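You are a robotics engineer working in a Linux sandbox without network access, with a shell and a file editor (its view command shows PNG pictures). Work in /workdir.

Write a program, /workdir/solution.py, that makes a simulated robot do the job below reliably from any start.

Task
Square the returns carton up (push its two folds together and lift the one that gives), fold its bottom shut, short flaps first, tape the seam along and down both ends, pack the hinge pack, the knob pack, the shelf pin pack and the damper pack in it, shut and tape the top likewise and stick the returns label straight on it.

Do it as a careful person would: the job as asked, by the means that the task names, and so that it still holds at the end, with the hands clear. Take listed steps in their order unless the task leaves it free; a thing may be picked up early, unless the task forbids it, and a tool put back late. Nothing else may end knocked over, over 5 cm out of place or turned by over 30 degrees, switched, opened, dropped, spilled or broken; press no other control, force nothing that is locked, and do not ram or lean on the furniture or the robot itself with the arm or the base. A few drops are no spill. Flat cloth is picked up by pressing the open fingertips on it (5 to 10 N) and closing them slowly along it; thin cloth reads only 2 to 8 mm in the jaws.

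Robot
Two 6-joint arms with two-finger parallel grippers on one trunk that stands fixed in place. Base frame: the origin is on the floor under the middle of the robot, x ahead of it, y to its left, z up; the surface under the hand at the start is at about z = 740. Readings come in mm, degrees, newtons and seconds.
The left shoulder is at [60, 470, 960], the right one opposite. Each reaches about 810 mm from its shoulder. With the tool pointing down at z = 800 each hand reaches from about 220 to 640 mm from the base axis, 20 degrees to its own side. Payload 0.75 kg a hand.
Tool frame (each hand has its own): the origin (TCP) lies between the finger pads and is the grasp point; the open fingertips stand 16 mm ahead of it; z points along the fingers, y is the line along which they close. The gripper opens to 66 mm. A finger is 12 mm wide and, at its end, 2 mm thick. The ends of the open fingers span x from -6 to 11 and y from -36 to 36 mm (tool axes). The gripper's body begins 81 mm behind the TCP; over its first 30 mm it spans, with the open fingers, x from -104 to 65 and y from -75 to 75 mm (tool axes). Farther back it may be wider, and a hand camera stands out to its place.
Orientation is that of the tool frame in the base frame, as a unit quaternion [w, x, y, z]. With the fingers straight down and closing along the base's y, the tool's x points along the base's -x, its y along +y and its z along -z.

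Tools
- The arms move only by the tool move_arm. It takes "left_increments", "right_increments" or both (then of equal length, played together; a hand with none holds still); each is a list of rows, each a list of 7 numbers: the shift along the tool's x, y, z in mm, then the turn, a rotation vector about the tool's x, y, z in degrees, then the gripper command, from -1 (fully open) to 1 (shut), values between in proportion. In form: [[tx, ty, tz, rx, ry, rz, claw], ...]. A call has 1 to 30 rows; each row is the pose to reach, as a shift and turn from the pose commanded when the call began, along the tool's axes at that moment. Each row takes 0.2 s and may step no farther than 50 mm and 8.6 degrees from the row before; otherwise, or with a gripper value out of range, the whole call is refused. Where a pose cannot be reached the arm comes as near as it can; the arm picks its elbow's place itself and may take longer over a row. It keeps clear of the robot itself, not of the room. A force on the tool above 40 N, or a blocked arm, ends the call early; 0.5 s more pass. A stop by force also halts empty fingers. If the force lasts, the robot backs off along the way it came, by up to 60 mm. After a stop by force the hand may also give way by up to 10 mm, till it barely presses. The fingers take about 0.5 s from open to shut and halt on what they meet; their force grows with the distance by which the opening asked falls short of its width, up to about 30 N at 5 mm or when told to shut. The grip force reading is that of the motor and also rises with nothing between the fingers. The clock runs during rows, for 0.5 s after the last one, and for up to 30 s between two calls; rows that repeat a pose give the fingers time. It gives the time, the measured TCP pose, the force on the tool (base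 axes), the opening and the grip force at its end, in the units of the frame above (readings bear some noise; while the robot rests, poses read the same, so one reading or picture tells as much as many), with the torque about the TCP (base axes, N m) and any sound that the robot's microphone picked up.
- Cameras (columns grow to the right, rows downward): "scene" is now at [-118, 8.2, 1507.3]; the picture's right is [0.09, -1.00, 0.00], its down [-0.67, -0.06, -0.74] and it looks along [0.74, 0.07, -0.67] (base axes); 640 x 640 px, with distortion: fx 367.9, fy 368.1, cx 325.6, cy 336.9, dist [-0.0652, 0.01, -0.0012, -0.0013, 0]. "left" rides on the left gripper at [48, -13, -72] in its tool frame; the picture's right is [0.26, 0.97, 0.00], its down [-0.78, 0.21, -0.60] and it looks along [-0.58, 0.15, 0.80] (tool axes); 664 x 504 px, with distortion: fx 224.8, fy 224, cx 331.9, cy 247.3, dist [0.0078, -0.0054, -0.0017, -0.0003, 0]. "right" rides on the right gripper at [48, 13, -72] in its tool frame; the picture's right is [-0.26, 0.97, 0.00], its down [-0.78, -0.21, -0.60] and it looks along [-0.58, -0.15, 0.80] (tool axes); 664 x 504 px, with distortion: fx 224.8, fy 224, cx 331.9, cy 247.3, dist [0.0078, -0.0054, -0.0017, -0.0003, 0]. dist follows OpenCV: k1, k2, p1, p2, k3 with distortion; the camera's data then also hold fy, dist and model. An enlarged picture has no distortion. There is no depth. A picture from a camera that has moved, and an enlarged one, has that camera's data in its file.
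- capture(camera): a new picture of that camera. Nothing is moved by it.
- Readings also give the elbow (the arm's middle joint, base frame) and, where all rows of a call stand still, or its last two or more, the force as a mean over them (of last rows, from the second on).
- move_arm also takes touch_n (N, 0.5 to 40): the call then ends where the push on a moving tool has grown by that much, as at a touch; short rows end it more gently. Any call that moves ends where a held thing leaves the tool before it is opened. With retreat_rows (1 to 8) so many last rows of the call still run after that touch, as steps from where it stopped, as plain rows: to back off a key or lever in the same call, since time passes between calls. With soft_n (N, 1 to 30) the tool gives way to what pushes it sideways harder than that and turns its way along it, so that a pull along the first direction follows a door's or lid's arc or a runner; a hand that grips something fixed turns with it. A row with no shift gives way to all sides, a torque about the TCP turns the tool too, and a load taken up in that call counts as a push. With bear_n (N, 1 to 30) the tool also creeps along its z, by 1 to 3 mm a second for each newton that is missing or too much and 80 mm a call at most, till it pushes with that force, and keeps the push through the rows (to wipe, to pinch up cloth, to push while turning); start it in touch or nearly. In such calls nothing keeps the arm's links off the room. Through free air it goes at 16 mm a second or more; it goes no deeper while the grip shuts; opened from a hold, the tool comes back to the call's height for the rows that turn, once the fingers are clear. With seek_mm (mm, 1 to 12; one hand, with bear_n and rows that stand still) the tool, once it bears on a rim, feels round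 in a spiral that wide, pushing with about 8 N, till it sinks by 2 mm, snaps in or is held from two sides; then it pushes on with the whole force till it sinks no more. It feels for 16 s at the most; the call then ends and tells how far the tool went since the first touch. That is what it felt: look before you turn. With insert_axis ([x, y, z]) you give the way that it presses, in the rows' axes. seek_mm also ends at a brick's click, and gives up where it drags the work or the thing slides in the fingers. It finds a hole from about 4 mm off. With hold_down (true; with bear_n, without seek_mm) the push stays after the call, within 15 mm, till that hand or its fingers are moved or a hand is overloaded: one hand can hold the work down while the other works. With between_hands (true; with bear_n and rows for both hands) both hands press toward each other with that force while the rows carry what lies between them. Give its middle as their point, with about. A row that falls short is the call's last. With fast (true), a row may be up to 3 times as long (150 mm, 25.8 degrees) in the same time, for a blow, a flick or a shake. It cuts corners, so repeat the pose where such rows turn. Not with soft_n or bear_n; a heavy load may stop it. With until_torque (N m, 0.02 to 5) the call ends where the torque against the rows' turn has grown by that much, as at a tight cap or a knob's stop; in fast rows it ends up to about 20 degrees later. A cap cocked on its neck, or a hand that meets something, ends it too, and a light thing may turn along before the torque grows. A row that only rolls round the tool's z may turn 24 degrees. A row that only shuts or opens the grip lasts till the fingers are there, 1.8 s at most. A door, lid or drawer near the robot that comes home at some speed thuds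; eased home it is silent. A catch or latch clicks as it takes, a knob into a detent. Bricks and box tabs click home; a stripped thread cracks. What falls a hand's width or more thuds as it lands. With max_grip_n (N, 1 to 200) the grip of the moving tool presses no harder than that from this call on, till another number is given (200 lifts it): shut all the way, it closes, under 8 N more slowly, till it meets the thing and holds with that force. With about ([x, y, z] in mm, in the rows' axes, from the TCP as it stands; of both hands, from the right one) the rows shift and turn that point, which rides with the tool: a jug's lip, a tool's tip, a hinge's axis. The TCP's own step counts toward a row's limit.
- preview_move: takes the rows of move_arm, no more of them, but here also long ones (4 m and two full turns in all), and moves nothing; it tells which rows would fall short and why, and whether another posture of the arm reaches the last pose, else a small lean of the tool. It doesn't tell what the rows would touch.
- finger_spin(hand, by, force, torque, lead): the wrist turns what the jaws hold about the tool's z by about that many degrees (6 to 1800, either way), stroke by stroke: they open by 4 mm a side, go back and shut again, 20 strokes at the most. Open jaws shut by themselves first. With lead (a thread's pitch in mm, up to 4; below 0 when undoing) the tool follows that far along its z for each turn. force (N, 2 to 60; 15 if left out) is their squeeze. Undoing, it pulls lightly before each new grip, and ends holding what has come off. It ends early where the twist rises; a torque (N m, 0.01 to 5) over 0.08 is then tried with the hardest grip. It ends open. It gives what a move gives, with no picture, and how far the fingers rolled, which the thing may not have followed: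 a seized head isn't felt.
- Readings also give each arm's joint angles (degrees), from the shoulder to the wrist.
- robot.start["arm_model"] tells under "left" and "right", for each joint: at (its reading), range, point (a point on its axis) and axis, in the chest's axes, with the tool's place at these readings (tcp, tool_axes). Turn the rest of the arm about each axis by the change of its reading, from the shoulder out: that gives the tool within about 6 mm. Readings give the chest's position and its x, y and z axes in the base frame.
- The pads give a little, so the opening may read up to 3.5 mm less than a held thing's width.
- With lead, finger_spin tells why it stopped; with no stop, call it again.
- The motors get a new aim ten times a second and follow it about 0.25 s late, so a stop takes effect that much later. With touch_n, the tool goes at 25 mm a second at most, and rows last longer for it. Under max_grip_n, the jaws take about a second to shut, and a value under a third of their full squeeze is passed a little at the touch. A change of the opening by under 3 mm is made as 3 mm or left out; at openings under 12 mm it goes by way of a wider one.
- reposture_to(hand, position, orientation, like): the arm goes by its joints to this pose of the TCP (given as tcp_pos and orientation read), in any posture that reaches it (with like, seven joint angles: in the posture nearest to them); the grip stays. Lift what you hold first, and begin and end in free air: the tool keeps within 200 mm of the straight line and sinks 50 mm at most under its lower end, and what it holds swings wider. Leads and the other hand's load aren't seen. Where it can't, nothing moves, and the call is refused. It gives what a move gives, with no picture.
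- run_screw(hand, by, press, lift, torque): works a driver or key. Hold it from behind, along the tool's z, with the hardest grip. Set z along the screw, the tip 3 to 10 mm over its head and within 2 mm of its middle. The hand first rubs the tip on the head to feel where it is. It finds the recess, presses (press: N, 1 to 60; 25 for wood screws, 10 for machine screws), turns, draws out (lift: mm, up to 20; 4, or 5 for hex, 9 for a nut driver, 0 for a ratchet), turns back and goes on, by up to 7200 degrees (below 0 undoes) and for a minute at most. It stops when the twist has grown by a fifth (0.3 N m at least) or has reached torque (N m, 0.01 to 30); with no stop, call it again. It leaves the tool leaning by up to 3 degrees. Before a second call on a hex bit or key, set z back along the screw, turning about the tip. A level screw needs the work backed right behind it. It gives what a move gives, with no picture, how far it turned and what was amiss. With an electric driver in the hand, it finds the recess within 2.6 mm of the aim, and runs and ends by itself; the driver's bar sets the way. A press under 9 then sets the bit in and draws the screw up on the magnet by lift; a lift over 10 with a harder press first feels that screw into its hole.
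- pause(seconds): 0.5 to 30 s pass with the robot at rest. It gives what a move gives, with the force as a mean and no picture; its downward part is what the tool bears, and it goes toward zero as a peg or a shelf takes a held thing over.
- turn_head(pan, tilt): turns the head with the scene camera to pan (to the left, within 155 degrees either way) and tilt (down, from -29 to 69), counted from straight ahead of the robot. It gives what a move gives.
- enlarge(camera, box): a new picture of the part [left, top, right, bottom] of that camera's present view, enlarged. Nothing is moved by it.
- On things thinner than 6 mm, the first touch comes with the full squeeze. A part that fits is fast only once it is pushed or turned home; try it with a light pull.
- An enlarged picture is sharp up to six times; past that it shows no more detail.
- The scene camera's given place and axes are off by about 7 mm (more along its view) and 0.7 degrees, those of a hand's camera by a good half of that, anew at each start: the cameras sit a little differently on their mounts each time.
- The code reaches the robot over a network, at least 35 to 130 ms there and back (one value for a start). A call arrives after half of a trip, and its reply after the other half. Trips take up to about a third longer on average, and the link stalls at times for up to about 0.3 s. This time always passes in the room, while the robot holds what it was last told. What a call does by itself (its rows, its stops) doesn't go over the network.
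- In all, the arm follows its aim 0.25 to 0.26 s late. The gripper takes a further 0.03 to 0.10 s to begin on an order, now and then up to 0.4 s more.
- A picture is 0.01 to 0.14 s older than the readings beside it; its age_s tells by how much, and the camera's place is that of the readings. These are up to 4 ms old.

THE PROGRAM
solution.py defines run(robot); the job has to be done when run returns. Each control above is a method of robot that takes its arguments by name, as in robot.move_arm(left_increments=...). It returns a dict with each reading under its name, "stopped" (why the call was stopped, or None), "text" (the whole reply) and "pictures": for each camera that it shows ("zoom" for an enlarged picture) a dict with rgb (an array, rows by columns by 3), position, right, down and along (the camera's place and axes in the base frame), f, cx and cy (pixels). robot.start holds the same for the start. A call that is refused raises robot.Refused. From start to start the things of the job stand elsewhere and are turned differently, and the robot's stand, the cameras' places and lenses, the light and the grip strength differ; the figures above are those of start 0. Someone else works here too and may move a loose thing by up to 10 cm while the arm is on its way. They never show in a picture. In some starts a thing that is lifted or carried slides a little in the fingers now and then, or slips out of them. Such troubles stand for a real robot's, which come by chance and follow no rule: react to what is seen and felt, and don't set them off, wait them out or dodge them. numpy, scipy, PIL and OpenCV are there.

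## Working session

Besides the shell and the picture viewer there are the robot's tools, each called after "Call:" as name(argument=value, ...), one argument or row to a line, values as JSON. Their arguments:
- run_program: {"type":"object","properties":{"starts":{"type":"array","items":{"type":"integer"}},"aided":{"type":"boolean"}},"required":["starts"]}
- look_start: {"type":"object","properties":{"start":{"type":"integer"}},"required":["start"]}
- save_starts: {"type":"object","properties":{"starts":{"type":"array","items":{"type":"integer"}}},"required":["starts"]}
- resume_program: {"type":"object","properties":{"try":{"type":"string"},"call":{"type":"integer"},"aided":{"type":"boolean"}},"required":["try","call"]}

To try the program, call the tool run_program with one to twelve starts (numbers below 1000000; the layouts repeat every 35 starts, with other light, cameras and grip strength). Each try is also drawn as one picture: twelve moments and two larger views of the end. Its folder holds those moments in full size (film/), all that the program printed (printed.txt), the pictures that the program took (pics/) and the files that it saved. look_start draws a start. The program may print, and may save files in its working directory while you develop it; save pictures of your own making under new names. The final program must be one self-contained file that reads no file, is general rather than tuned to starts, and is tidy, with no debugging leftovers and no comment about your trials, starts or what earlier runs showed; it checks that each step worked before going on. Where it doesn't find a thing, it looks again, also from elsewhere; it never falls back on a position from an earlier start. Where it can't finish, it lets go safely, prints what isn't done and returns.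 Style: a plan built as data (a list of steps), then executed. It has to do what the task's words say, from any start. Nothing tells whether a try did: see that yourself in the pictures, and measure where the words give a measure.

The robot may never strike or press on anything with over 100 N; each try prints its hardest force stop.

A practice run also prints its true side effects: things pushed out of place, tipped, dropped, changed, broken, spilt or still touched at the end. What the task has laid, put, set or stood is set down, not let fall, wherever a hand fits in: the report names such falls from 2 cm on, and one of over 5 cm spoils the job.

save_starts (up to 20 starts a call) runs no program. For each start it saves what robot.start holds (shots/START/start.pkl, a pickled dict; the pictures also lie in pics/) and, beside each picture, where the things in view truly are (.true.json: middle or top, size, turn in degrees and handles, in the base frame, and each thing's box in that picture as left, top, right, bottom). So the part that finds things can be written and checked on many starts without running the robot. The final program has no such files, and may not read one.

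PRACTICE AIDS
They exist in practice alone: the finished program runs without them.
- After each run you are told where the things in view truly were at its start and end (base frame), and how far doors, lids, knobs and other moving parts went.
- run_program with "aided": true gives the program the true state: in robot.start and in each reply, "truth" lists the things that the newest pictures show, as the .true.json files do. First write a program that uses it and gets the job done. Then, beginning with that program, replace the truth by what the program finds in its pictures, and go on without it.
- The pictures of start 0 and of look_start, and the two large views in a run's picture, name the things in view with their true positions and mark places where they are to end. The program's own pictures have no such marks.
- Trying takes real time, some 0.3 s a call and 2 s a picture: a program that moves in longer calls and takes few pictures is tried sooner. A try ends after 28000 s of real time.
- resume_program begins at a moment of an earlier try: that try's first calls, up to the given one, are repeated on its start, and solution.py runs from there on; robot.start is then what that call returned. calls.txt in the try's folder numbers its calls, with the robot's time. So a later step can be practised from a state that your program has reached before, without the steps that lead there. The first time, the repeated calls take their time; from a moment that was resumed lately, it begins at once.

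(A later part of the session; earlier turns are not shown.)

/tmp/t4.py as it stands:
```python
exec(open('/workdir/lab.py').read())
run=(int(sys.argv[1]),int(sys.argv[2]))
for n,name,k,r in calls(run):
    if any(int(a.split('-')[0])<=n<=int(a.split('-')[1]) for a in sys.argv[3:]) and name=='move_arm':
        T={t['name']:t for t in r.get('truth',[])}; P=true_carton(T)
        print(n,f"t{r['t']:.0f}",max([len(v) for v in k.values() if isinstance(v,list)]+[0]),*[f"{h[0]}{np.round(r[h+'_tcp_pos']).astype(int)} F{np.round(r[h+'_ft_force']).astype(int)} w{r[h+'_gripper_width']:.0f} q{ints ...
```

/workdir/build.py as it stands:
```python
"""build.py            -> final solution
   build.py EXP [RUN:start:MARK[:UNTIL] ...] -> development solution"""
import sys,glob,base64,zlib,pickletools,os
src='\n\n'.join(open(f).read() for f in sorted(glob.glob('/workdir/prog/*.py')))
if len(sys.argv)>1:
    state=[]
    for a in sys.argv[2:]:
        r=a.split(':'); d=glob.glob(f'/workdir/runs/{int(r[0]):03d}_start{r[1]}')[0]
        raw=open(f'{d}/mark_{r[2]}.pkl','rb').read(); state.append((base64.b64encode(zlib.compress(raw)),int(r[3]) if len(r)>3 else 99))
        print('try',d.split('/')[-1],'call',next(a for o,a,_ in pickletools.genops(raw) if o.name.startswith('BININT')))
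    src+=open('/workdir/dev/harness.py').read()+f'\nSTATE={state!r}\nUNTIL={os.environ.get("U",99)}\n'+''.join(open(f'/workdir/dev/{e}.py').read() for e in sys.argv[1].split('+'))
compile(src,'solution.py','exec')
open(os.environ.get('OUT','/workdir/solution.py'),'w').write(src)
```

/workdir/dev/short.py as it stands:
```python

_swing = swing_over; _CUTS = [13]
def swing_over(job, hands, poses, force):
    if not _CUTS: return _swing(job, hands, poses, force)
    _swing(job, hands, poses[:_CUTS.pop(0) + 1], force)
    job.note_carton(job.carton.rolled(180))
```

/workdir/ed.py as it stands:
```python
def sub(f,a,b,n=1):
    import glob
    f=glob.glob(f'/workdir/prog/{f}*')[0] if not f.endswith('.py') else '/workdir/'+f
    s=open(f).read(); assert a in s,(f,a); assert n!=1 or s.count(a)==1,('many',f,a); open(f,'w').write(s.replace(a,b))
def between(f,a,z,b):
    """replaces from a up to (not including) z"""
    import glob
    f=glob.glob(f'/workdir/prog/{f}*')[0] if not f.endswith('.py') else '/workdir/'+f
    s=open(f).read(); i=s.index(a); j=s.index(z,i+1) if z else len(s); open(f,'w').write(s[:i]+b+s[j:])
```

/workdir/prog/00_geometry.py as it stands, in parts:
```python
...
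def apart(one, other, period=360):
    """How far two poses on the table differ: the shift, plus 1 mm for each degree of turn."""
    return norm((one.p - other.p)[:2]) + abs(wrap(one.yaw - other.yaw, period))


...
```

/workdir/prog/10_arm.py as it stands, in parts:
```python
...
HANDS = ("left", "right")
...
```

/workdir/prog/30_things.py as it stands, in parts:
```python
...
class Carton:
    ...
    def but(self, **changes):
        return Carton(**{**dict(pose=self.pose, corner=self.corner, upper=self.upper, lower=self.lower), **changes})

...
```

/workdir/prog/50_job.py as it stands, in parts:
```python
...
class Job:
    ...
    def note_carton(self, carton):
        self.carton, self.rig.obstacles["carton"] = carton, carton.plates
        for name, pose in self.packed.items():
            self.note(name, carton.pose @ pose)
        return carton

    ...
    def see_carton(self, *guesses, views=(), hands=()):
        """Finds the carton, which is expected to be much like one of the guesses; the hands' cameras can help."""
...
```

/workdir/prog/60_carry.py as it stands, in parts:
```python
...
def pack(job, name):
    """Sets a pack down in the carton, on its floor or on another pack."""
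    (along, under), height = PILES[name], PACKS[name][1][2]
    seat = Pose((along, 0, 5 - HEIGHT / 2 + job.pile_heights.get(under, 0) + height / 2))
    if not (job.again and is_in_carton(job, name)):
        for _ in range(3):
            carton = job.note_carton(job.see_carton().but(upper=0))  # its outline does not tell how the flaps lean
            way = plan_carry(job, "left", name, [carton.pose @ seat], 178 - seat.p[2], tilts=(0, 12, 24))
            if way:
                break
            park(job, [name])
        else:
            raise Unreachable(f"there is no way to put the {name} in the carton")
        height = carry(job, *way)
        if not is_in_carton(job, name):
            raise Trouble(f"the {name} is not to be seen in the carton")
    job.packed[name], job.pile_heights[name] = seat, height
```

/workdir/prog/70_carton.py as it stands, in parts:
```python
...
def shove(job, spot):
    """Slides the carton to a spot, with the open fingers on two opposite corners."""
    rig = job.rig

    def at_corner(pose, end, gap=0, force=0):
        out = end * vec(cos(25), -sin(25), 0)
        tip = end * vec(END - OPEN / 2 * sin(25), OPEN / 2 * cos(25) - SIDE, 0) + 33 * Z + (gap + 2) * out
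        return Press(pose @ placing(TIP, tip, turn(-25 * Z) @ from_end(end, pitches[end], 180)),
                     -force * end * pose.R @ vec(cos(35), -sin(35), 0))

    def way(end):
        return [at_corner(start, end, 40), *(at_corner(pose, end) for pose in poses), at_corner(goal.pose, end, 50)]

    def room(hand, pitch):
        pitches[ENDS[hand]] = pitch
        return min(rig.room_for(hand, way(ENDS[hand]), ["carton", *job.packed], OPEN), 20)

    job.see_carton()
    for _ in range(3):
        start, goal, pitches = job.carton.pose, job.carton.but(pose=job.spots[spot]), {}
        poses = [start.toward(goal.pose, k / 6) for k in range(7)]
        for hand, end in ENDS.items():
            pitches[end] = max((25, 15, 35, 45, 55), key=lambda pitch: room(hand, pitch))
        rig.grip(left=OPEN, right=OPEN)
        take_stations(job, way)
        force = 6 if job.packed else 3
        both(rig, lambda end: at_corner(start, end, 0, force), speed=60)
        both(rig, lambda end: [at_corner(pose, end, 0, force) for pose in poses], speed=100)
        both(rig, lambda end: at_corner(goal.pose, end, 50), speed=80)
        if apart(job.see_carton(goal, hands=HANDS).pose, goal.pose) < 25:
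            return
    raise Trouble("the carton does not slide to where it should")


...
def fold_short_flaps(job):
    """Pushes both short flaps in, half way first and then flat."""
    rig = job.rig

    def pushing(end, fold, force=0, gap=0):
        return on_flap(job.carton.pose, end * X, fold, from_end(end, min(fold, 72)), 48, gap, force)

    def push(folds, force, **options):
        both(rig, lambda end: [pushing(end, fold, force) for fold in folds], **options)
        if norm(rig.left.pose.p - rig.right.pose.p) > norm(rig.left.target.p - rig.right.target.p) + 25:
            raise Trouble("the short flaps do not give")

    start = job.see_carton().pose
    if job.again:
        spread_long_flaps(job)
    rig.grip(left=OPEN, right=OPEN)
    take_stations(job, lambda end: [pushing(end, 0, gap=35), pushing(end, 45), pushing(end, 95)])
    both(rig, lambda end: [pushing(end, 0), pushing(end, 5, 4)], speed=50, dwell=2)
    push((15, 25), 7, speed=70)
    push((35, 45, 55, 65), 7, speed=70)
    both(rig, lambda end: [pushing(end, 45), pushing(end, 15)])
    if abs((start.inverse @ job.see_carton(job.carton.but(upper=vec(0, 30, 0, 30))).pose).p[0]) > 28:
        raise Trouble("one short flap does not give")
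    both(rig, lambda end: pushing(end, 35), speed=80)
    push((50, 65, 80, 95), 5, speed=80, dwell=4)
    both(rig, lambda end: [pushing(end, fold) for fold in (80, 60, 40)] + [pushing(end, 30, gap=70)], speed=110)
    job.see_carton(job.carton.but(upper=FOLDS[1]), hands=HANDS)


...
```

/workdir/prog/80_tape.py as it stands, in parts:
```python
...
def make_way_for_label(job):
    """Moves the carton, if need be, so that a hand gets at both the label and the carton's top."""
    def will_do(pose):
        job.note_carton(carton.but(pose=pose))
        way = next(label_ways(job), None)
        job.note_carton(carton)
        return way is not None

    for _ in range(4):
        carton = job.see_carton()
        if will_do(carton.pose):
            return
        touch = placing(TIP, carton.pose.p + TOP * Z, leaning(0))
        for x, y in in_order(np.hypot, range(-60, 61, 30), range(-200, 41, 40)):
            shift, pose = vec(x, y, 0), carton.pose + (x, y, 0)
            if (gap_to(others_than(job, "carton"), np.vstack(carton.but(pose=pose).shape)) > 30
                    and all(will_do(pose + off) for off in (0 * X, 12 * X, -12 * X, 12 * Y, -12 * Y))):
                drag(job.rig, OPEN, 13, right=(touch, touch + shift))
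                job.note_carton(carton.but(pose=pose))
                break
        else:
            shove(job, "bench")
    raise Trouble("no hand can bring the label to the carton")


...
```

```bash
cd /workdir && cat > /tmp/e6.py <<'EOF'
import sys; sys.path.insert(0,'/workdir')
from ed import *
sub('70','"""Slides the carton to a spot, with the open fingers on two opposite corners."""','"""Gives the carton once it is seen on a spot; the open fingers slide it there by two opposite corners."""')
sub('70','''    for _ in range(3):
        start, goal, pitches = job.carton.pose, job.carton.but(pose=job.spots[spot]), {}
''','''    for _ in range(4):
        start, goal, pitches = job.carton.pose, job.carton.but(pose=job.spots[spot]), {}
        if apart(start, goal.pose) < 25:
            return job.carton
''')
sub('70','''        if apart(job.see_carton(goal, hands=HANDS).pose, goal.pose) < 25:
            return
''','''        job.see_carton(goal, hands=HANDS)
''')
sub('70','''    start = job.see_carton().pose
    if job.again:
        spread''','''    start = shove(job, "bench").pose
    if job.again:
        spread''')
sub('60','''            carton = job.note_carton(job.see_carton().but(upper=0))  # its outline does not tell how the flaps lean
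''','''            carton = job.note_carton(shove(job, "bench").but(upper=0))  # its outline does not tell how the flaps lean
''')
EOF
python3 /tmp/e6.py; python3 build.py p+short 82:271:13:15
```

```text
try 082_start271 call 255
```

Call:
resume_program(
  try="082_start271",
  call=255,
  aided=true,
)

```text
start 271: the program ran to its end; ended at 646 s after 42 calls; force stops 0; side effects: none; picture: runs/089_start271/film.png
truly, at the start (base frame, mm): returns carton middle [389.0, -148.0, 742.0], turned -78.0 degrees; hinge pack middle [260.0, 86.0, 759.0], turned -161.0 degrees; returns carton inside top [345.0, -157.0, 828.0], turned -78.0 degrees; knob pack middle [254.0, 245.0, 758.0], turned 4.0 degrees; shelf pin pack middle [380.0, 37.0, 755.0], turned 119.0 degrees; damper pack middle [364.0, 250.0, 756.0], turned 9.0 degrees; returns label middle [556.0, 18.0, 815.0], turned -76.0 degrees; returns carton left bottom flap middle [293.0, -132.0, 749.0], turned to 0.0 degrees (shut 90.0, open 0.0); returns carton front bottom flap middle [297.0, -167.0, 742.0], turned to 0.0 degrees (shut 90.0, open 0.0); returns carton left wall middle [382.0, -114.0, 749.0], turned to 2.0 degrees (shut 90.0, open 0.0); label feeder middle [581.0, 24.0, 777.0], turned -76.0 degrees; returns carton left top flap middle [470.0, -95.0, 749.0], turned to 0.0 degrees (shut 90.0, open 0.0); returns carton back bottom flap middle [331.0, -333.0, 752.0], turned to 0.0 degrees (shut 90.0, open 0.0); returns carton front top flap middle [481.0, -129.0, 742.0], turned to 0.0 degrees (shut 90.0, open 0.0); returns carton back wall middle [423.0, -314.0, 752.0], turned to 178.0 degrees (shut 90.0, open 0.0); returns carton back top flap middle [515.0, -295.0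, 752.0], turned to 0.0 degrees (shut 90.0, open 0.0)
truly, at the end (base frame, mm): returns carton middle [468.0, -26.0, 792.0], turned -89.0 degrees; hinge pack middle [381.0, 14.0, 766.0], turned 91.0 degrees; returns carton inside top [381.0, -28.0, 748.0], turned -89.0 degrees; knob pack middle [254.0, 245.0, 758.0], turned 4.0 degrees; shelf pin pack middle [502.0, 217.0, 755.0], turned -90.0 degrees; damper pack middle [364.0, 250.0, 756.0], turned 9.0 degrees; returns label middle [556.0, 18.0, 815.0], turned -76.0 degrees; returns carton front top flap middle [467.0, -26.0, 886.0], turned to 1.0 degrees (shut 90.0, open 0.0); returns carton back top flap middle [295.0, -36.0, 886.0], turned to -0.1 degrees (shut 90.0, open 0.0); returns carton left top flap middle [379.0, 91.0, 882.0], turned to 0.0 degrees (shut 90.0, open 0.0); returns carton right top flap middle [384.0, -153.0, 882.0], turned to -0.0 degrees (shut 90.0, open 0.0); returns carton back wall middle [295.0, -36.0, 792.0], turned to 92.3 degrees (shut 90.0, open 0.0); returns carton left wall middle [379.0, 91.0, 792.0], turned to 87.7 degrees (shut 90.0, open 0.0); returns carton right wall middle [384.0, -153.0, 792.0], turned to 87.8 degrees (shut 90.0, open 0.0); returns carton front bottom flap middle [425.0, -27.0, 742.0], turned to 90.1 degrees (shut 90.0, open 0.0); returns carton back bottom flap middle [338.0, -35.0, 742.0], turned to 90.2 degrees (shut 90.0, open 0.0)
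truly, parts that move: returns carton left bottom flap turns from 90 (shut) to 0 (open) degrees: 0 at the start, 0 to 90 on the way, 89.9 at the end; returns carton front bottom flap turns from 90 (shut) to 0 (open) degrees: 0 at the start, 0 to 90.2 on the way, 90.1 at the end; returns carton left wall turns from 90 (shut) to 0 (open) degrees: 2 at the start, 2 to 87.8 on the way, 87.7 at the end; returns carton left top flap turns from 90 (shut) to 0 (open) degrees: 0 at the start, 0 to 0 on the way, 0 at the end; returns carton back bottom flap turns from 90 (shut) to 0 (open) degrees: 0 at the start, 0 to 90.3 on the way, 90.2 at the end; returns carton front top flap turns from 90 (shut) to 0 (open) degrees: 0 at the start, 0 to 1 on the way, 1 at the end; returns carton back wall turns from 90 (shut) to 0 (open) degrees: 178 at the start, 92.2 to 178 on the way, 92.3 at the end; returns carton back top flap turns from 90 (shut) to 0 (open) degrees: 0 at the start, -0.1 to 0.4 on the way, -0.1 at the end
```

```bash
cd /workdir && grep -v ' gun ' runs/089_start271/log.txt | cut -c1-160; sed -i 's/_CUTS = \[13\]/_CUTS = [11]/' dev/short.py; python3 build.py p+short 82:271:13:14
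```

```text
-13 turn it upright #255 t553
  #256 carton (356,-196,-87) c89 [90,90,90,90] err(7.4,-5.2,0.3) c88 [90,90,90,90]
  #270 carton (317,-34,-88) c92 [-2,-0,0,-0] err(1.8,-2.8,0.2) c92 [0,0,1,0]
-14 pack the hinge pack #270 t582
  #271 carton (318,-35,-88) c92 [-2,0,1,-1] err(3.5,-3.6,0.3) c92 [0,0,1,0]
  #282 carton (385,-33,-89) c93 [-2,-1,1,-0] err(3.9,-1.6,-0.1) c92 [-0,0,0,0]
  #287 hinge pack (443,307,-45) err(2.1,-0.5,-0.0)
END #297 t646
try 082_start271 call 255
```

Call:
resume_program(
  try="082_start271",
  call=255,
  aided=true,
)

```text
start 271: the program ran to its end; ended at 625 s after 36 calls; force stops 0; side effects: none; picture: runs/090_start271/film.png
truly, at the start (base frame, mm): returns carton middle [389.0, -148.0, 742.0], turned -78.0 degrees; hinge pack middle [260.0, 86.0, 759.0], turned -161.0 degrees; returns carton inside top [345.0, -157.0, 828.0], turned -78.0 degrees; knob pack middle [254.0, 245.0, 758.0], turned 4.0 degrees; shelf pin pack middle [380.0, 37.0, 755.0], turned 119.0 degrees; damper pack middle [364.0, 250.0, 756.0], turned 9.0 degrees; returns label middle [556.0, 18.0, 815.0], turned -76.0 degrees; returns carton left bottom flap middle [293.0, -132.0, 749.0], turned to 0.0 degrees (shut 90.0, open 0.0); returns carton front bottom flap middle [297.0, -167.0, 742.0], turned to 0.0 degrees (shut 90.0, open 0.0); returns carton left wall middle [382.0, -114.0, 749.0], turned to 2.0 degrees (shut 90.0, open 0.0); label feeder middle [581.0, 24.0, 777.0], turned -76.0 degrees; returns carton left top flap middle [470.0, -95.0, 749.0], turned to 0.0 degrees (shut 90.0, open 0.0); returns carton back bottom flap middle [331.0, -333.0, 752.0], turned to 0.0 degrees (shut 90.0, open 0.0); returns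 carton front top flap middle [481.0, -129.0, 742.0], turned to 0.0 degrees (shut 90.0, open 0.0); returns carton back wall middle [423.0, -314.0, 752.0], turned to 178.0 degrees (shut 90.0, open 0.0); returns carton back top flap middle [515.0, -295.0, 752.0], turned to 0.0 degrees (shut 90.0, open 0.0)
truly, at the end (base frame, mm): returns carton middle [470.0, -31.0, 792.0], turned -93.0 degrees; hinge pack middle [441.0, 307.0, 759.0], turned 135.0 degrees; knob pack middle [254.0, 245.0, 758.0], turned 4.0 degrees; shelf pin pack middle [502.0, 217.0, 755.0], turned -90.0 degrees; damper pack middle [364.0, 250.0, 756.0], turned 9.0 degrees; returns label middle [556.0, 18.0, 815.0], turned -76.0 degrees; returns carton left wall middle [389.0, 91.0, 792.0], turned to 87.7 degrees (shut 90.0, open 0.0); returns carton right wall middle [378.0, -152.0, 792.0], turned to 87.7 degrees (shut 90.0, open 0.0); returns carton right top flap middle [378.0, -153.0, 882.0], turned to -0.0 degrees (shut 90.0, open 0.0); returns carton left top flap middle [388.0, 84.0, 882.0], turned to 9.2 degrees (shut 90.0, open 0.0); returns carton right bottom flap middle [378.0, -109.0, 746.0], turned to 89.9 degrees (shut 90.0, open 0.0); returns carton left bottom flap middle [388.0, 48.0, 746.0], turned to 89.9 degrees (shut 90.0, open 0.0); returns carton front bottom flap middle [427.0, -29.0, 742.0], turned to 90.1 degrees (shut 90.0, open 0.0); returns carton back bottom flap middle [339.0, -32.0, 742.0], turned to 90.1 degrees (shut 90.0, open 0.0); returns carton back wall middle [296.0, -30.0, 792.0], turned to 92.3 degrees (shut 90.0, open 0.0); returns carton back top flap middle [297.0, -30.0, 886.0], turned to 0.4 degrees (shut 90.0, open 0.0)
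truly, parts that move: returns carton left bottom flap turns from 90 (shut) to 0 (open) degrees: 0 at the start, 0 to 90 on the way, 89.9 at the end; returns carton front bottom flap turns from 90 (shut) to 0 (open) degrees: 0 at the start, 0 to 90.2 on the way, 90.1 at the end; returns carton left wall turns from 90 (shut) to 0 (open) degrees: 2 at the start, 2 to 87.7 on the way, 87.7 at the end; returns carton left top flap turns from 90 (shut) to 0 (open) degrees: 0 at the start, 0 to 9.2 on the way, 9.2 at the end; returns carton back bottom flap turns from 90 (shut) to 0 (open) degrees: 0 at the start, 0 to 90.3 on the way, 90.1 at the end; returns carton front top flap turns from 90 (shut) to 0 (open) degrees: 0 at the start, 0 to 1.2 on the way, 1.2 at the end; returns carton back wall turns from 90 (shut) to 0 (open) degrees: 178 at the start, 92.3 to 178 on the way, 92.3 at the end; returns carton back top flap turns from 90 (shut) to 0 (open) degrees: 0 at the start, 0 to 0.4 on the way, 0.4 at the end
turn it upright: the carton has not rolled all the way over
```

```bash
cd /workdir && grep -v ' pack \| gun ' runs/090_start271/log.txt | cut -c1-160; python3 /tmp/t4.py 90 271 279-300 | cut -c1-200
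```

```text
-13 turn it upright #255 t553
  #256 carton (356,-196,-87) c89 [90,90,90,90] err(7.4,-5.2,0.3) c88 [90,90,90,90]
  #268 carton (378,-34,-89) c88 [90,90,90,90] err(5.3,-3.1,-0.0) c88 [0,0,0,0] TILT 90
PRINT turn it upright: the carton has not rolled all the way over
  #273 carton (378,-33,-89) c88 [90,90,90,90] None
  #279 carton (378,-33,-89) c88 [90,90,90,90] None
  #291 carton (388,-33,-92) c92 [-3,-0,1,9] err(4.1,-2.0,0.7) c92 [0,0,0,9]
END #291 t624
280 t602 26 l[380 142 835] F[ 2 -1  1] w0 q-80,-62,28 r[ 370 -471 1121] F[ 0  0 -2] w66 q-0,90,0 C 373,-30,828 tilt 90 
281 t608 21 l[379 142 835] F[ 0 -1  1] w0 q-80,-62,28 r[ 399 -210  824] F[2 0 1] w66 q98,88,-75 C 373,-30,829 tilt 90 
283 t610 11 l[381 104 833] F[-4 19  2] w0 q-76,-59,30 r[ 398 -171  825] F[  0 -18   3] w66 q104,87,-74 C 375,-33,829 tilt 90 
284 t615 19 l[358 -54 888] F[ 5 11 -5] w0 q-74,-43,48 r[ 371 -328  886] F[  1 -17  -5] w66 q72,92,-105 C 352,-190,868 tilt 51 
285 t619 19 l[371 102 849] F[ 5 15 -5] w0 q-77,-59,31 r[ 380 -171  845] F[ -4 -20   2] w66 q99,69,-156 C 384,-34,817 tilt 1 
286 t621 6 l[369 105 817] F[-4 20  3] w0 q-75,-60,26 r[ 380 -169  819] F[ -5 -23   9] w66 q101,70,-160 C 383,-31,792 tilt 0 
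287 t623 7 l[372 106 816] F[-4  3  2] w0 q-75,-60,26 r[ 380 -169  816] F[-4 -3  4] w66 q101,70,-160 C 383,-31,792 tilt 0 
288 t624 5 l[371 157 819] F[ 3 -2 -5] w0 q-81,-64,23 r[ 380 -221  816] F[ 4  2 -5] w66 q93,73,-162 C 383,-31,792 tilt 0 
```

```bash
cd /workdir && python3 dry.py 5 26 2 30 && python3 build.py && awk 'length>120' solution.py | wc -l && python3 -m pyflakes solution.py 2>&1 | head; cp -r prog old/prog_091
```

```text
5 c8d4 END #495 t1404
26 c6d2 END #456 t1294
2 c7d2 END #471 t1365
30 c6d1 END #444 t1246
0
python3.13: No module named pyflakes
```

Call:
run_program(
  starts=[273,274,275,276,277,278,279,282,284,285,286,306],
)

```text
start 273: the program ran to its end; ended at 1154 s after 525 calls; force stops 0; side effects: none; picture: runs/091_start273/film.png
truly, at the start (base frame, mm): returns carton middle [381.0, -181.0, 742.0], turned -98.0 degrees; hinge pack middle [318.0, 40.0, 759.0], turned -96.0 degrees; returns carton inside top [337.0, -175.0, 828.0], turned -98.0 degrees; knob pack middle [310.0, 256.0, 758.0], turned -170.0 degrees; shelf pin pack middle [402.0, 102.0, 755.0], turned 119.0 degrees; damper pack middle [421.0, 275.0, 756.0], turned 84.0 degrees; returns label middle [545.0, 149.0, 815.0], turned -90.0 degrees; returns carton left wall middle [386.0, -146.0, 749.0], turned to 2.0 degrees (shut 90.0, open 0.0); returns carton left bottom flap middle [297.0, -135.0, 749.0], turned to 0.0 degrees (shut 90.0, open 0.0); returns carton front bottom flap middle [288.0, -169.0, 742.0], turned to 0.0 degrees (shut 90.0, open 0.0); returns carton left top flap middle [475.0, -158.0, 749.0], turned to 0.0 degrees (shut 90.0, open 0.0); returns carton front top flap middle [474.0, -194.0, 742.0], turned to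 0.0 degrees (shut 90.0, open 0.0); returns carton back wall middle [359.0, -350.0, 752.0], turned to 178.0 degrees (shut 90.0, open 0.0); returns carton back bottom flap middle [266.0, -337.0, 752.0], turned to 0.0 degrees (shut 90.0, open 0.0); returns carton back top flap middle [452.0, -362.0, 752.0], turned to 0.0 degrees (shut 90.0, open 0.0); label feeder middle [571.0, 149.0, 777.0], turned -90.0 degrees
truly, at the end (base frame, mm): returns carton middle [444.0, -71.0, 792.0], turned -36.0 degrees; returns label middle [421.0, -109.0, 845.0], turned -124.0 degrees; red tape gun middle [426.0, -577.0, 769.0], turned 10.0 degrees; returns carton back top flap middle [374.0, -181.0, 843.0], turned to 90.2 degrees (shut 90.0, open 0.0); returns carton right top flap middle [460.0, -190.0, 839.0], turned to 90.0 degrees (shut 90.0, open 0.0); returns carton back wall middle [349.0, -216.0, 792.0], turned to 92.3 degrees (shut 90.0, open 0.0); returns carton right wall middle [496.0, -214.0, 792.0], turned to 87.7 degrees (shut 90.0, open 0.0)
truly, parts that move: returns carton left wall turns from 90 (shut) to 0 (open) degrees: 2 at the start, 2 to 118.1 on the way, 87.7 at the end; returns carton left bottom flap turns from 90 (shut) to 0 (open) degrees: 0 at the start, 0 to 103.9 on the way, 89.7 at the end; returns carton front bottom flap turns from 90 (shut) to 0 (open) degrees: 0 at the start, -0.8 to 90.3 on the way, 90 at the end; returns carton left top flap turns from 90 (shut) to 0 (open) degrees: 0 at the start, 0 to 104.6 on the way, 90 at the end; returns carton front top flap turns from 90 (shut) to 0 (open) degrees: 0 at the start, 0 to 90.3 on the way, 90.3 at the end; returns carton back wall turns from 90 (shut) to 0 (open) degrees: 178 at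 the start, 61.9 to 178 on the way, 92.3 at the end; returns carton back bottom flap turns from 90 (shut) to 0 (open) degrees: 0 at the start, -0.7 to 90.3 on the way, 90 at the end; returns carton back top flap turns from 90 (shut) to 0 (open) degrees: 0 at the start, -1.8 to 90.3 on the way, 90.2 at the end
pack the hinge pack: the fingers have missed the hinge pack
Done.

start 274: the program ran to its end; ended at 1104 s after 485 calls; force stops 0; side effects: none; picture: runs/091_start274/film.png
truly, at the start (base frame, mm): returns carton middle [400.0, -115.0, 742.0], turned -90.0 degrees; hinge pack middle [295.0, 90.0, 759.0], turned -91.0 degrees; returns carton inside top [355.0, -115.0, 828.0], turned -90.0 degrees; knob pack middle [295.0, 238.0, 758.0], turned -103.0 degrees; shelf pin pack middle [424.0, 91.0, 755.0], turned 153.0 degrees; damper pack middle [402.0, 208.0, 756.0], turned 90.0 degrees; returns label middle [545.0, 130.0, 815.0], turned -90.0 degrees; returns carton left bottom flap middle [310.0, -80.0, 749.0], turned to 0.0 degrees (shut 90.0, open 0.0); returns carton front bottom flap middle [306.0, -115.0, 742.0], turned to 0.0 degrees (shut 90.0, open 0.0); returns carton left wall middle [400.0, -80.0, 749.0], turned to 2.0 degrees (shut 90.0, open 0.0); returns carton left top flap middle [490.0, -80.0, 749.0], turned to 0.0 degrees (shut 90.0, open 0.0); label feeder middle [571.0, 130.0, 777.0], turned -90.0 degrees; returns carton back bottom flap middle [306.0, -285.0, 752.0], turned to 0.0 degrees (shut 90.0, open 0.0); returns carton front top flap middle [494.0, -115.0, 742.0], turned to 0.0 degrees (shut 90.0, open 0.0); returns carton back wall middle [400.0, -285.0, 752.0], turned to 178.0 degrees (shut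 90.0, open 0.0); returns carton back top flap middle [494.0, -285.0, 752.0], turned to 0.0 degrees (shut 90.0, open 0.0)
truly, at the end (base frame, mm): returns carton middle [442.0, -70.0, 792.0], turned -35.0 degrees; returns label middle [420.0, -109.0, 845.0], turned -124.0 degrees; red tape gun middle [419.0, -575.0, 769.0], turned 10.0 degrees; returns carton back top flap middle [372.0, -181.0, 843.0], turned to 90.1 degrees (shut 90.0, open 0.0); returns carton right top flap middle [458.0, -190.0, 839.0], turned to 90.0 degrees (shut 90.0, open 0.0); returns carton back wall middle [348.0, -216.0, 792.0], turned to 92.3 degrees (shut 90.0, open 0.0); returns carton right wall middle [495.0, -213.0, 792.0], turned to 87.7 degrees (shut 90.0, open 0.0)
truly, parts that move: returns carton left bottom flap turns from 90 (shut) to 0 (open) degrees: 0 at the start, 0 to 106.7 on the way, 89.7 at the end; returns carton front bottom flap turns from 90 (shut) to 0 (open) degrees: 0 at the start, -1.5 to 90.3 on the way, 90 at the end; returns carton left wall turns from 90 (shut) to 0 (open) degrees: 2 at the start, 2 to 117.3 on the way, 87.7 at the end; returns carton left top flap turns from 90 (shut) to 0 (open) degrees: 0 at the start, 0 to 104.6 on the way, 90 at the end; returns carton back bottom flap turns from 90 (shut) to 0 (open) degrees: 0 at the start, -1.5 to 90.3 on the way, 90 at the end; returns carton front top flap turns from 90 (shut) to 0 (open) degrees: 0 at the start, 0 to 90.3 on the way, 90.3 at the end; returns carton back wall turns from 90 (shut) to 0 (open) degrees: 178 at the start, 62.7 to 178 on the way, 92.3 at the end; returns carton back top flap turns from 90 (shut) to 0 (open) degrees: 0 at the start, -1.2 to 90.3 on the way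, 90.1 at the end
Done.

start 275: the program ran to its end; ended at 1149 s after 496 calls; force stops 0; side effects: none; picture: runs/091_start275/film.png
truly, at the start (base frame, mm): returns carton middle [368.0, -171.0, 742.0], turned -85.0 degrees; hinge pack middle [262.0, 49.0, 759.0], turned -95.0 degrees; returns carton inside top [323.0, -175.0, 828.0], turned -85.0 degrees; knob pack middle [352.0, 274.0, 758.0], turned -83.0 degrees; shelf pin pack middle [346.0, 58.0, 755.0], turned -92.0 degrees; damper pack middle [429.0, 166.0, 756.0], turned 87.0 degrees; returns label middle [539.0, 176.0, 815.0], turned -114.0 degrees; returns carton back wall middle [382.0, -341.0, 752.0], turned to 178.0 degrees (shut 90.0, open 0.0); returns carton back top flap middle [475.0, -333.0, 752.0], turned to 0.0 degrees (shut 90.0, open 0.0); returns carton left wall middle [365.0, -136.0, 749.0], turned to 2.0 degrees (shut 90.0, open 0.0); returns carton front top flap middle [461.0, -164.0, 742.0], turned to 0.0 degrees (shut 90.0, open 0.0); returns carton left top flap middle [454.0, -129.0, 749.0], turned to 0.0 degrees (shut 90.0, open 0.0); returns carton back bottom flap middle [288.0, -348.0, 752.0], turned to 0.0 degrees (shut 90.0, open 0.0); returns carton front bottom flap middle [274.0, -179.0, 742.0], turned to 0.0 degrees (shut 90.0, open 0.0); returns carton left bottom flap middle [275.0, -144.0, 749.0], turned to 0.0 degrees (shut 90.0, open 0.0); label feeder middle [563.0, 166.0, 777.0], turned -114.0 degrees
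truly, at the end (base frame, mm): returns carton middle [428.0, -71.0, 792.0], turned -35.0 degrees; returns label middle [402.0, -111.0, 845.0], turned -125.0 degrees; red tape gun middle [419.0, -626.0, 769.0], turned 10.0 degrees; returns carton back top flap middle [358.0, -181.0, 843.0], turned to 90.1 degrees (shut 90.0, open 0.0); returns carton right top flap middle [444.0, -190.0, 839.0], turned to 90.0 degrees (shut 90.0, open 0.0); returns carton back wall middle [333.0, -217.0, 792.0], turned to 92.3 degrees (shut 90.0, open 0.0); returns carton right wall middle [480.0, -214.0, 792.0], turned to 87.7 degrees (shut 90.0, open 0.0)
truly, parts that move: returns carton back wall turns from 90 (shut) to 0 (open) degrees: 178 at the start, 62.8 to 178 on the way, 92.3 at the end; returns carton back top flap turns from 90 (shut) to 0 (open) degrees: 0 at the start, -2.3 to 90.3 on the way, 90.1 at the end; returns carton left wall turns from 90 (shut) to 0 (open) degrees: 2 at the start, 2 to 117.2 on the way, 87.7 at the end; returns carton front top flap turns from 90 (shut) to 0 (open) degrees: 0 at the start, 0 to 90.3 on the way, 90.3 at the end; returns carton left top flap turns from 90 (shut) to 0 (open) degrees: 0 at the start, 0 to 104.2 on the way, 90 at the end; returns carton back bottom flap turns from 90 (shut) to 0 (open) degrees: 0 at the start, -1.5 to 90.3 on the way, 90 at the end; returns carton front bottom flap turns from 90 (shut) to 0 (open) degrees: 0 at the start, -1.5 to 90.3 on the way, 90 at the end; returns carton left bottom flap turns from 90 (shut) to 0 (open) degrees: 0 at the start, 0 to 103.7 on the way, 89.7 at the end
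Done.

start 276: the program ran to its end; ended at 1230 s after 558 calls; force stops 1, the hardest at 40 N; side effects: none; picture: runs/091_start276/film.png
truly, at the start (base frame, mm): returns carton middle [469.0, -197.0, 742.0], turned -95.0 degrees; hinge pack middle [347.0, 21.0, 759.0], turned 30.0 degrees; returns carton inside top [424.0, -193.0, 828.0], turned -95.0 degrees; knob pack middle [339.0, 150.0, 758.0], turned -42.0 degrees; shelf pin pack middle [514.0, 6.0, 755.0], turned 106.0 degrees; damper pack middle [518.0, 191.0, 756.0], turned 31.0 degrees; returns label middle [595.0, 80.0, 815.0], turned -90.0 degrees; returns carton left bottom flap middle [382.0, -153.0, 749.0], turned to 0.0 degrees (shut 90.0, open 0.0); returns carton front bottom flap middle [375.0, -188.0, 742.0], turned to 0.0 degrees (shut 90.0, open 0.0); returns carton left wall middle [472.0, -162.0, 749.0], turned to 2.0 degrees (shut 90.0, open 0.0); returns carton back bottom flap middle [360.0, -357.0, 752.0], turned to 0.0 degrees (shut 90.0, open 0.0); label feeder middle [621.0, 80.0, 777.0], turned -90.0 degrees; returns carton left top flap middle [561.0, -170.0, 749.0], turned to 0.0 degrees (shut 90.0, open 0.0); returns carton back wall middle [453.0, -366.0, 752.0], turned to 178.0 degrees (shut 90.0, open 0.0); returns carton front top flap middle [562.0, -205.0, 742.0], turned to 0.0 degrees (shut 90.0, open 0.0); returns carton back top flap middle [546.0, -375.0, 752.0], turned to 0.0 degrees (shut 90.0, open 0.0)
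truly, at the end (base frame, mm): returns carton middle [444.0, -76.0, 792.0], turned -35.0 degrees; returns label middle [421.0, -114.0, 845.0], turned -124.0 degrees; returns carton back top flap middle [375.0, -186.0, 843.0], turned to 90.2 degrees (shut 90.0, open 0.0); returns carton right top flap middle [461.0, -195.0, 839.0], turned to 90.0 degrees (shut 90.0, open 0.0); red tape gun middle [471.0, -627.0, 769.0], turned 10.0 degrees; returns carton back wall middle [350.0, -221.0, 792.0], turned to 92.3 degrees (shut 90.0, open 0.0); returns carton right wall middle [497.0, -218.0, 792.0], turned to 87.7 degrees (shut 90.0, open 0.0)
truly, parts that move: returns carton left bottom flap turns from 90 (shut) to 0 (open) degrees: 0 at the start, 0 to 103.4 on the way, 89.7 at the end; returns carton front bottom flap turns from 90 (shut) to 0 (open) degrees: 0 at the start, -0.9 to 90.3 on the way, 90 at the end; returns carton left wall turns from 90 (shut) to 0 (open) degrees: 2 at the start, 2 to 117.7 on the way, 87.7 at the end; returns carton back bottom flap turns from 90 (shut) to 0 (open) degrees: 0 at the start, -1 to 90.3 on the way, 90 at the end; returns carton left top flap turns from 90 (shut) to 0 (open) degrees: 0 at the start, 0 to 104.2 on the way, 90 at the end; returns carton back wall turns from 90 (shut) to 0 (open) degrees: 178 at the start, 62.3 to 178 on the way, 92.3 at the end; returns carton front top flap turns from 90 (shut) to 0 (open) degrees: 0 at the start, -0.1 to 90.3 on the way, 90.3 at the end; returns carton back top flap turns from 90 (shut) to 0 (open) degrees: 0 at the start, -2.6 to 90.3 on the way, 90.2 at the end
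make room for the carton: a move ended early (stopped in row 9 (left hand): the held thing left the tool; the commanded pose is now the measured one)
tape the bottom: a move ended early (stopped in row 5 (right hand): the held thing left the tool; the commanded pose is now the measured one)
pack the hinge pack: a move ended early (stopped in row 5 (left hand): the force on the tool passed its limit at 40 N (the readings are from after the stop); the commanded pose is now the measured one)
Done.

start 277: the program ran to its end; ended at 1188 s after 527 calls; force stops 0; side effects: none; picture: runs/091_start277/film.png
truly, at the start (base frame, mm): returns carton middle [417.0, -116.0, 742.0], turned -89.0 degrees; hinge pack middle [323.0, 102.0, 759.0], turned 80.0 degrees; returns carton inside top [373.0, -117.0, 828.0], turned -89.0 degrees; knob pack middle [364.0, 217.0, 758.0], turned 134.0 degrees; shelf pin pack middle [469.0, 60.0, 755.0], turned -168.0 degrees; damper pack middle [481.0, 312.0, 756.0], turned -155.0 degrees; returns label middle [604.0, 20.0, 815.0], turned -115.0 degrees; returns carton left wall middle [417.0, -81.0, 749.0], turned to 2.0 degrees (shut 90.0, open 0.0); returns carton front bottom flap middle [323.0, -117.0, 742.0], turned to 0.0 degrees (shut 90.0, open 0.0); returns carton left bottom flap middle [327.0, -82.0, 749.0], turned to 0.0 degrees (shut 90.0, open 0.0); returns carton back wall middle [419.0, -286.0, 752.0], turned to 178.0 degrees (shut 90.0, open 0.0); returns carton back bottom flap middle [325.0, -287.0, 752.0], turned to 0.0 degrees (shut 90.0, open 0.0); returns carton front top flap middle [511.0, -115.0, 742.0], turned to 0.0 degrees (shut 90.0, open 0.0); returns carton left top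 flap middle [507.0, -80.0, 749.0], turned to 0.0 degrees (shut 90.0, open 0.0); returns carton back top flap middle [513.0, -285.0, 752.0], turned to 0.0 degrees (shut 90.0, open 0.0); label feeder middle [628.0, 9.0, 777.0], turned -115.0 degrees
truly, at the end (base frame, mm): returns carton middle [444.0, -69.0, 792.0], turned -34.0 degrees; returns label middle [421.0, -109.0, 845.0], turned -124.0 degrees; red tape gun middle [420.0, -574.0, 769.0], turned 11.0 degrees; returns carton back top flap middle [376.0, -181.0, 843.0], turned to 90.1 degrees (shut 90.0, open 0.0); returns carton right top flap middle [462.0, -188.0, 839.0], turned to 90.0 degrees (shut 90.0, open 0.0); returns carton back wall middle [352.0, -217.0, 792.0], turned to 92.3 degrees (shut 90.0, open 0.0); returns carton right wall middle [499.0, -211.0, 792.0], turned to 87.7 degrees (shut 90.0, open 0.0)
truly, parts that move: returns carton left wall turns from 90 (shut) to 0 (open) degrees: 2 at the start, 2 to 117.3 on the way, 87.7 at the end; returns carton front bottom flap turns from 90 (shut) to 0 (open) degrees: 0 at the start, -0.9 to 90.3 on the way, 90 at the end; returns carton left bottom flap turns from 90 (shut) to 0 (open) degrees: 0 at the start, 0 to 104.6 on the way, 89.7 at the end; returns carton back wall turns from 90 (shut) to 0 (open) degrees: 178 at the start, 62.7 to 178 on the way, 92.3 at the end; returns carton back bottom flap turns from 90 (shut) to 0 (open) degrees: 0 at the start, -1 to 90.3 on the way, 90 at the end; returns carton front top flap turns from 90 (shut) to 0 (open) degrees: 0 at the start, 0 to 90.3 on the way, 90.3 at the end; returns carton left top flap turns from 90 (shut) to 0 (open) degrees: 0 at the start, 0 to 104.5 on the way,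 90 at the end; returns carton back top flap turns from 90 (shut) to 0 (open) degrees: 0 at the start, -2.2 to 90.3 on the way, 90.1 at the end
make room for the carton: the hinge pack has been moved
Done.

start 278: the program ran to its end; ended at 1239 s after 533 calls; force stops 0; side effects: none; picture: runs/091_start278/film.png
truly, at the start (base frame, mm): returns carton middle [403.0, -219.0, 742.0], turned -68.0 degrees; hinge pack middle [344.0, -33.0, 759.0], turned 173.0 degrees; returns carton inside top [362.0, -236.0, 828.0], turned -68.0 degrees; knob pack middle [329.0, 117.0, 758.0], turned 101.0 degrees; shelf pin pack middle [493.0, 2.0, 755.0], turned -88.0 degrees; damper pack middle [485.0, 171.0, 756.0], turned -42.0 degrees; returns label middle [597.0, 97.0, 815.0], turned -73.0 degrees; returns carton left wall middle [390.0, -186.0, 749.0], turned to 2.0 degrees (shut 90.0, open 0.0); returns carton left bottom flap middle [307.0, -220.0, 749.0], turned to 0.0 degrees (shut 90.0, open 0.0); returns carton front bottom flap middle [316.0, -254.0, 742.0], turned to 0.0 degrees (shut 90.0, open 0.0); returns carton left top flap middle [473.0, -152.0, 749.0], turned to 0.0 degrees (shut 90.0, open 0.0); returns carton front top flap middle [490.0, -183.0, 742.0], turned to 0.0 degrees (shut 90.0, open 0.0); returns carton back wall middle [468.0, -376.0, 752.0], turned to 178.0 degrees (shut 90.0, open 0.0); returns carton back bottom flap middle [381.0, -411.0, 752.0], turned to 0.0 degrees (shut 90.0, open 0.0); returns carton back top flap middle [555.0, -340.0, 752.0], turned to 0.0 degrees (shut 90.0, open 0.0); label feeder middle [622.0, 105.0, 777.0], turned -73.0 degrees
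truly, at the end (base frame, mm): returns carton middle [442.0, -65.0, 792.0], turned -34.0 degrees; returns label middle [422.0, -103.0, 845.0], turned -123.0 degrees; returns carton back top flap middle [375.0, -177.0, 843.0], turned to 90.2 degrees (shut 90.0, open 0.0); returns carton right top flap middle [461.0, -184.0, 839.0], turned to 90.0 degrees (shut 90.0, open 0.0); returns carton back wall middle [351.0, -213.0, 792.0], turned to 92.3 degrees (shut 90.0, open 0.0); red tape gun middle [479.0, -677.0, 769.0], turned 10.0 degrees; returns carton right wall middle [498.0, -206.0, 792.0], turned to 87.7 degrees (shut 90.0, open 0.0)
truly, parts that move: returns carton left wall turns from 90 (shut) to 0 (open) degrees: 2 at the start, 2 to 118.8 on the way, 87.7 at the end; returns carton left bottom flap turns from 90 (shut) to 0 (open) degrees: 0 at the start, 0 to 103.8 on the way, 89.7 at the end; returns carton front bottom flap turns from 90 (shut) to 0 (open) degrees: 0 at the start, -0.7 to 90.3 on the way, 90 at the end; returns carton left top flap turns from 90 (shut) to 0 (open) degrees: 0 at the start, 0 to 104.5 on the way, 90 at the end; returns carton front top flap turns from 90 (shut) to 0 (open) degrees: 0 at the start, 0 to 90.3 on the way, 90.3 at the end; returns carton back wall turns from 90 (shut) to 0 (open) degrees: 178 at the start, 61.2 to 178 on the way, 92.3 at the end; returns carton back bottom flap turns from 90 (shut) to 0 (open) degrees: 0 at the start, -0.8 to 90.3 on the way, 90 at the end; returns carton back top flap turns from 90 (shut) to 0 (open) degrees: 0 at the start, -2.3 to 90.3 on the way, 90.2 at the end
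make room for the carton: a move ended early (stopped in row 9 (right hand): the held thing left the tool; the commanded pose is now the measured one)
Done.

start 279: the program ran to its end; ended at 1124 s after 501 calls; force stops 0; side effects: none; picture: runs/091_start279/film.png
truly, at the start (base frame, mm): returns carton middle [400.0, -165.0, 742.0], turned -90.0 degrees; hinge pack middle [295.0, 40.0, 759.0], turned -91.0 degrees; returns carton inside top [355.0, -165.0, 828.0], turned -90.0 degrees; knob pack middle [291.0, 195.0, 758.0], turned 118.0 degrees; shelf pin pack middle [383.0, 12.0, 755.0], turned 90.0 degrees; damper pack middle [412.0, 111.0, 756.0], turned -62.0 degrees; returns label middle [545.0, 80.0, 815.0], turned -90.0 degrees; returns carton left bottom flap middle [310.0, -130.0, 749.0], turned to 0.0 degrees (shut 90.0, open 0.0); returns carton front bottom flap middle [306.0, -165.0, 742.0], turned to 0.0 degrees (shut 90.0, open 0.0); returns carton left wall middle [400.0, -130.0, 749.0], turned to 2.0 degrees (shut 90.0, open 0.0); label feeder middle [571.0, 80.0, 777.0], turned -90.0 degrees; returns carton back bottom flap middle [306.0, -335.0, 752.0], turned to 0.0 degrees (shut 90.0, open 0.0); returns carton back wall middle [400.0, -335.0, 752.0], turned to 178.0 degrees (shut 90.0, open 0.0); returns carton left top flap middle [490.0, -130.0, 749.0], turned to 0.0 degrees (shut 90.0, open 0.0); returns carton front top flap middle [494.0, -165.0, 742.0], turned to 0.0 degrees (shut 90.0, open 0.0); returns carton back top flap middle [494.0, -335.0, 752.0], turned to 0.0 degrees (shut 90.0, open 0.0)
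truly, at the end (base frame, mm): returns carton middle [441.0, -69.0, 792.0], turned -34.0 degrees; returns label middle [418.0, -107.0, 845.0], turned -123.0 degrees; red tape gun middle [430.0, -624.0, 769.0], turned 10.0 degrees; returns carton back top flap middle [372.0, -180.0, 843.0], turned to 90.2 degrees (shut 90.0, open 0.0); returns carton right top flap middle [458.0, -188.0, 839.0], turned to 90.0 degrees (shut 90.0, open 0.0); returns carton back wall middle [348.0, -216.0, 792.0], turned to 92.2 degrees (shut 90.0, open 0.0); returns carton right wall middle [495.0, -211.0, 792.0], turned to 87.8 degrees (shut 90.0, open 0.0)
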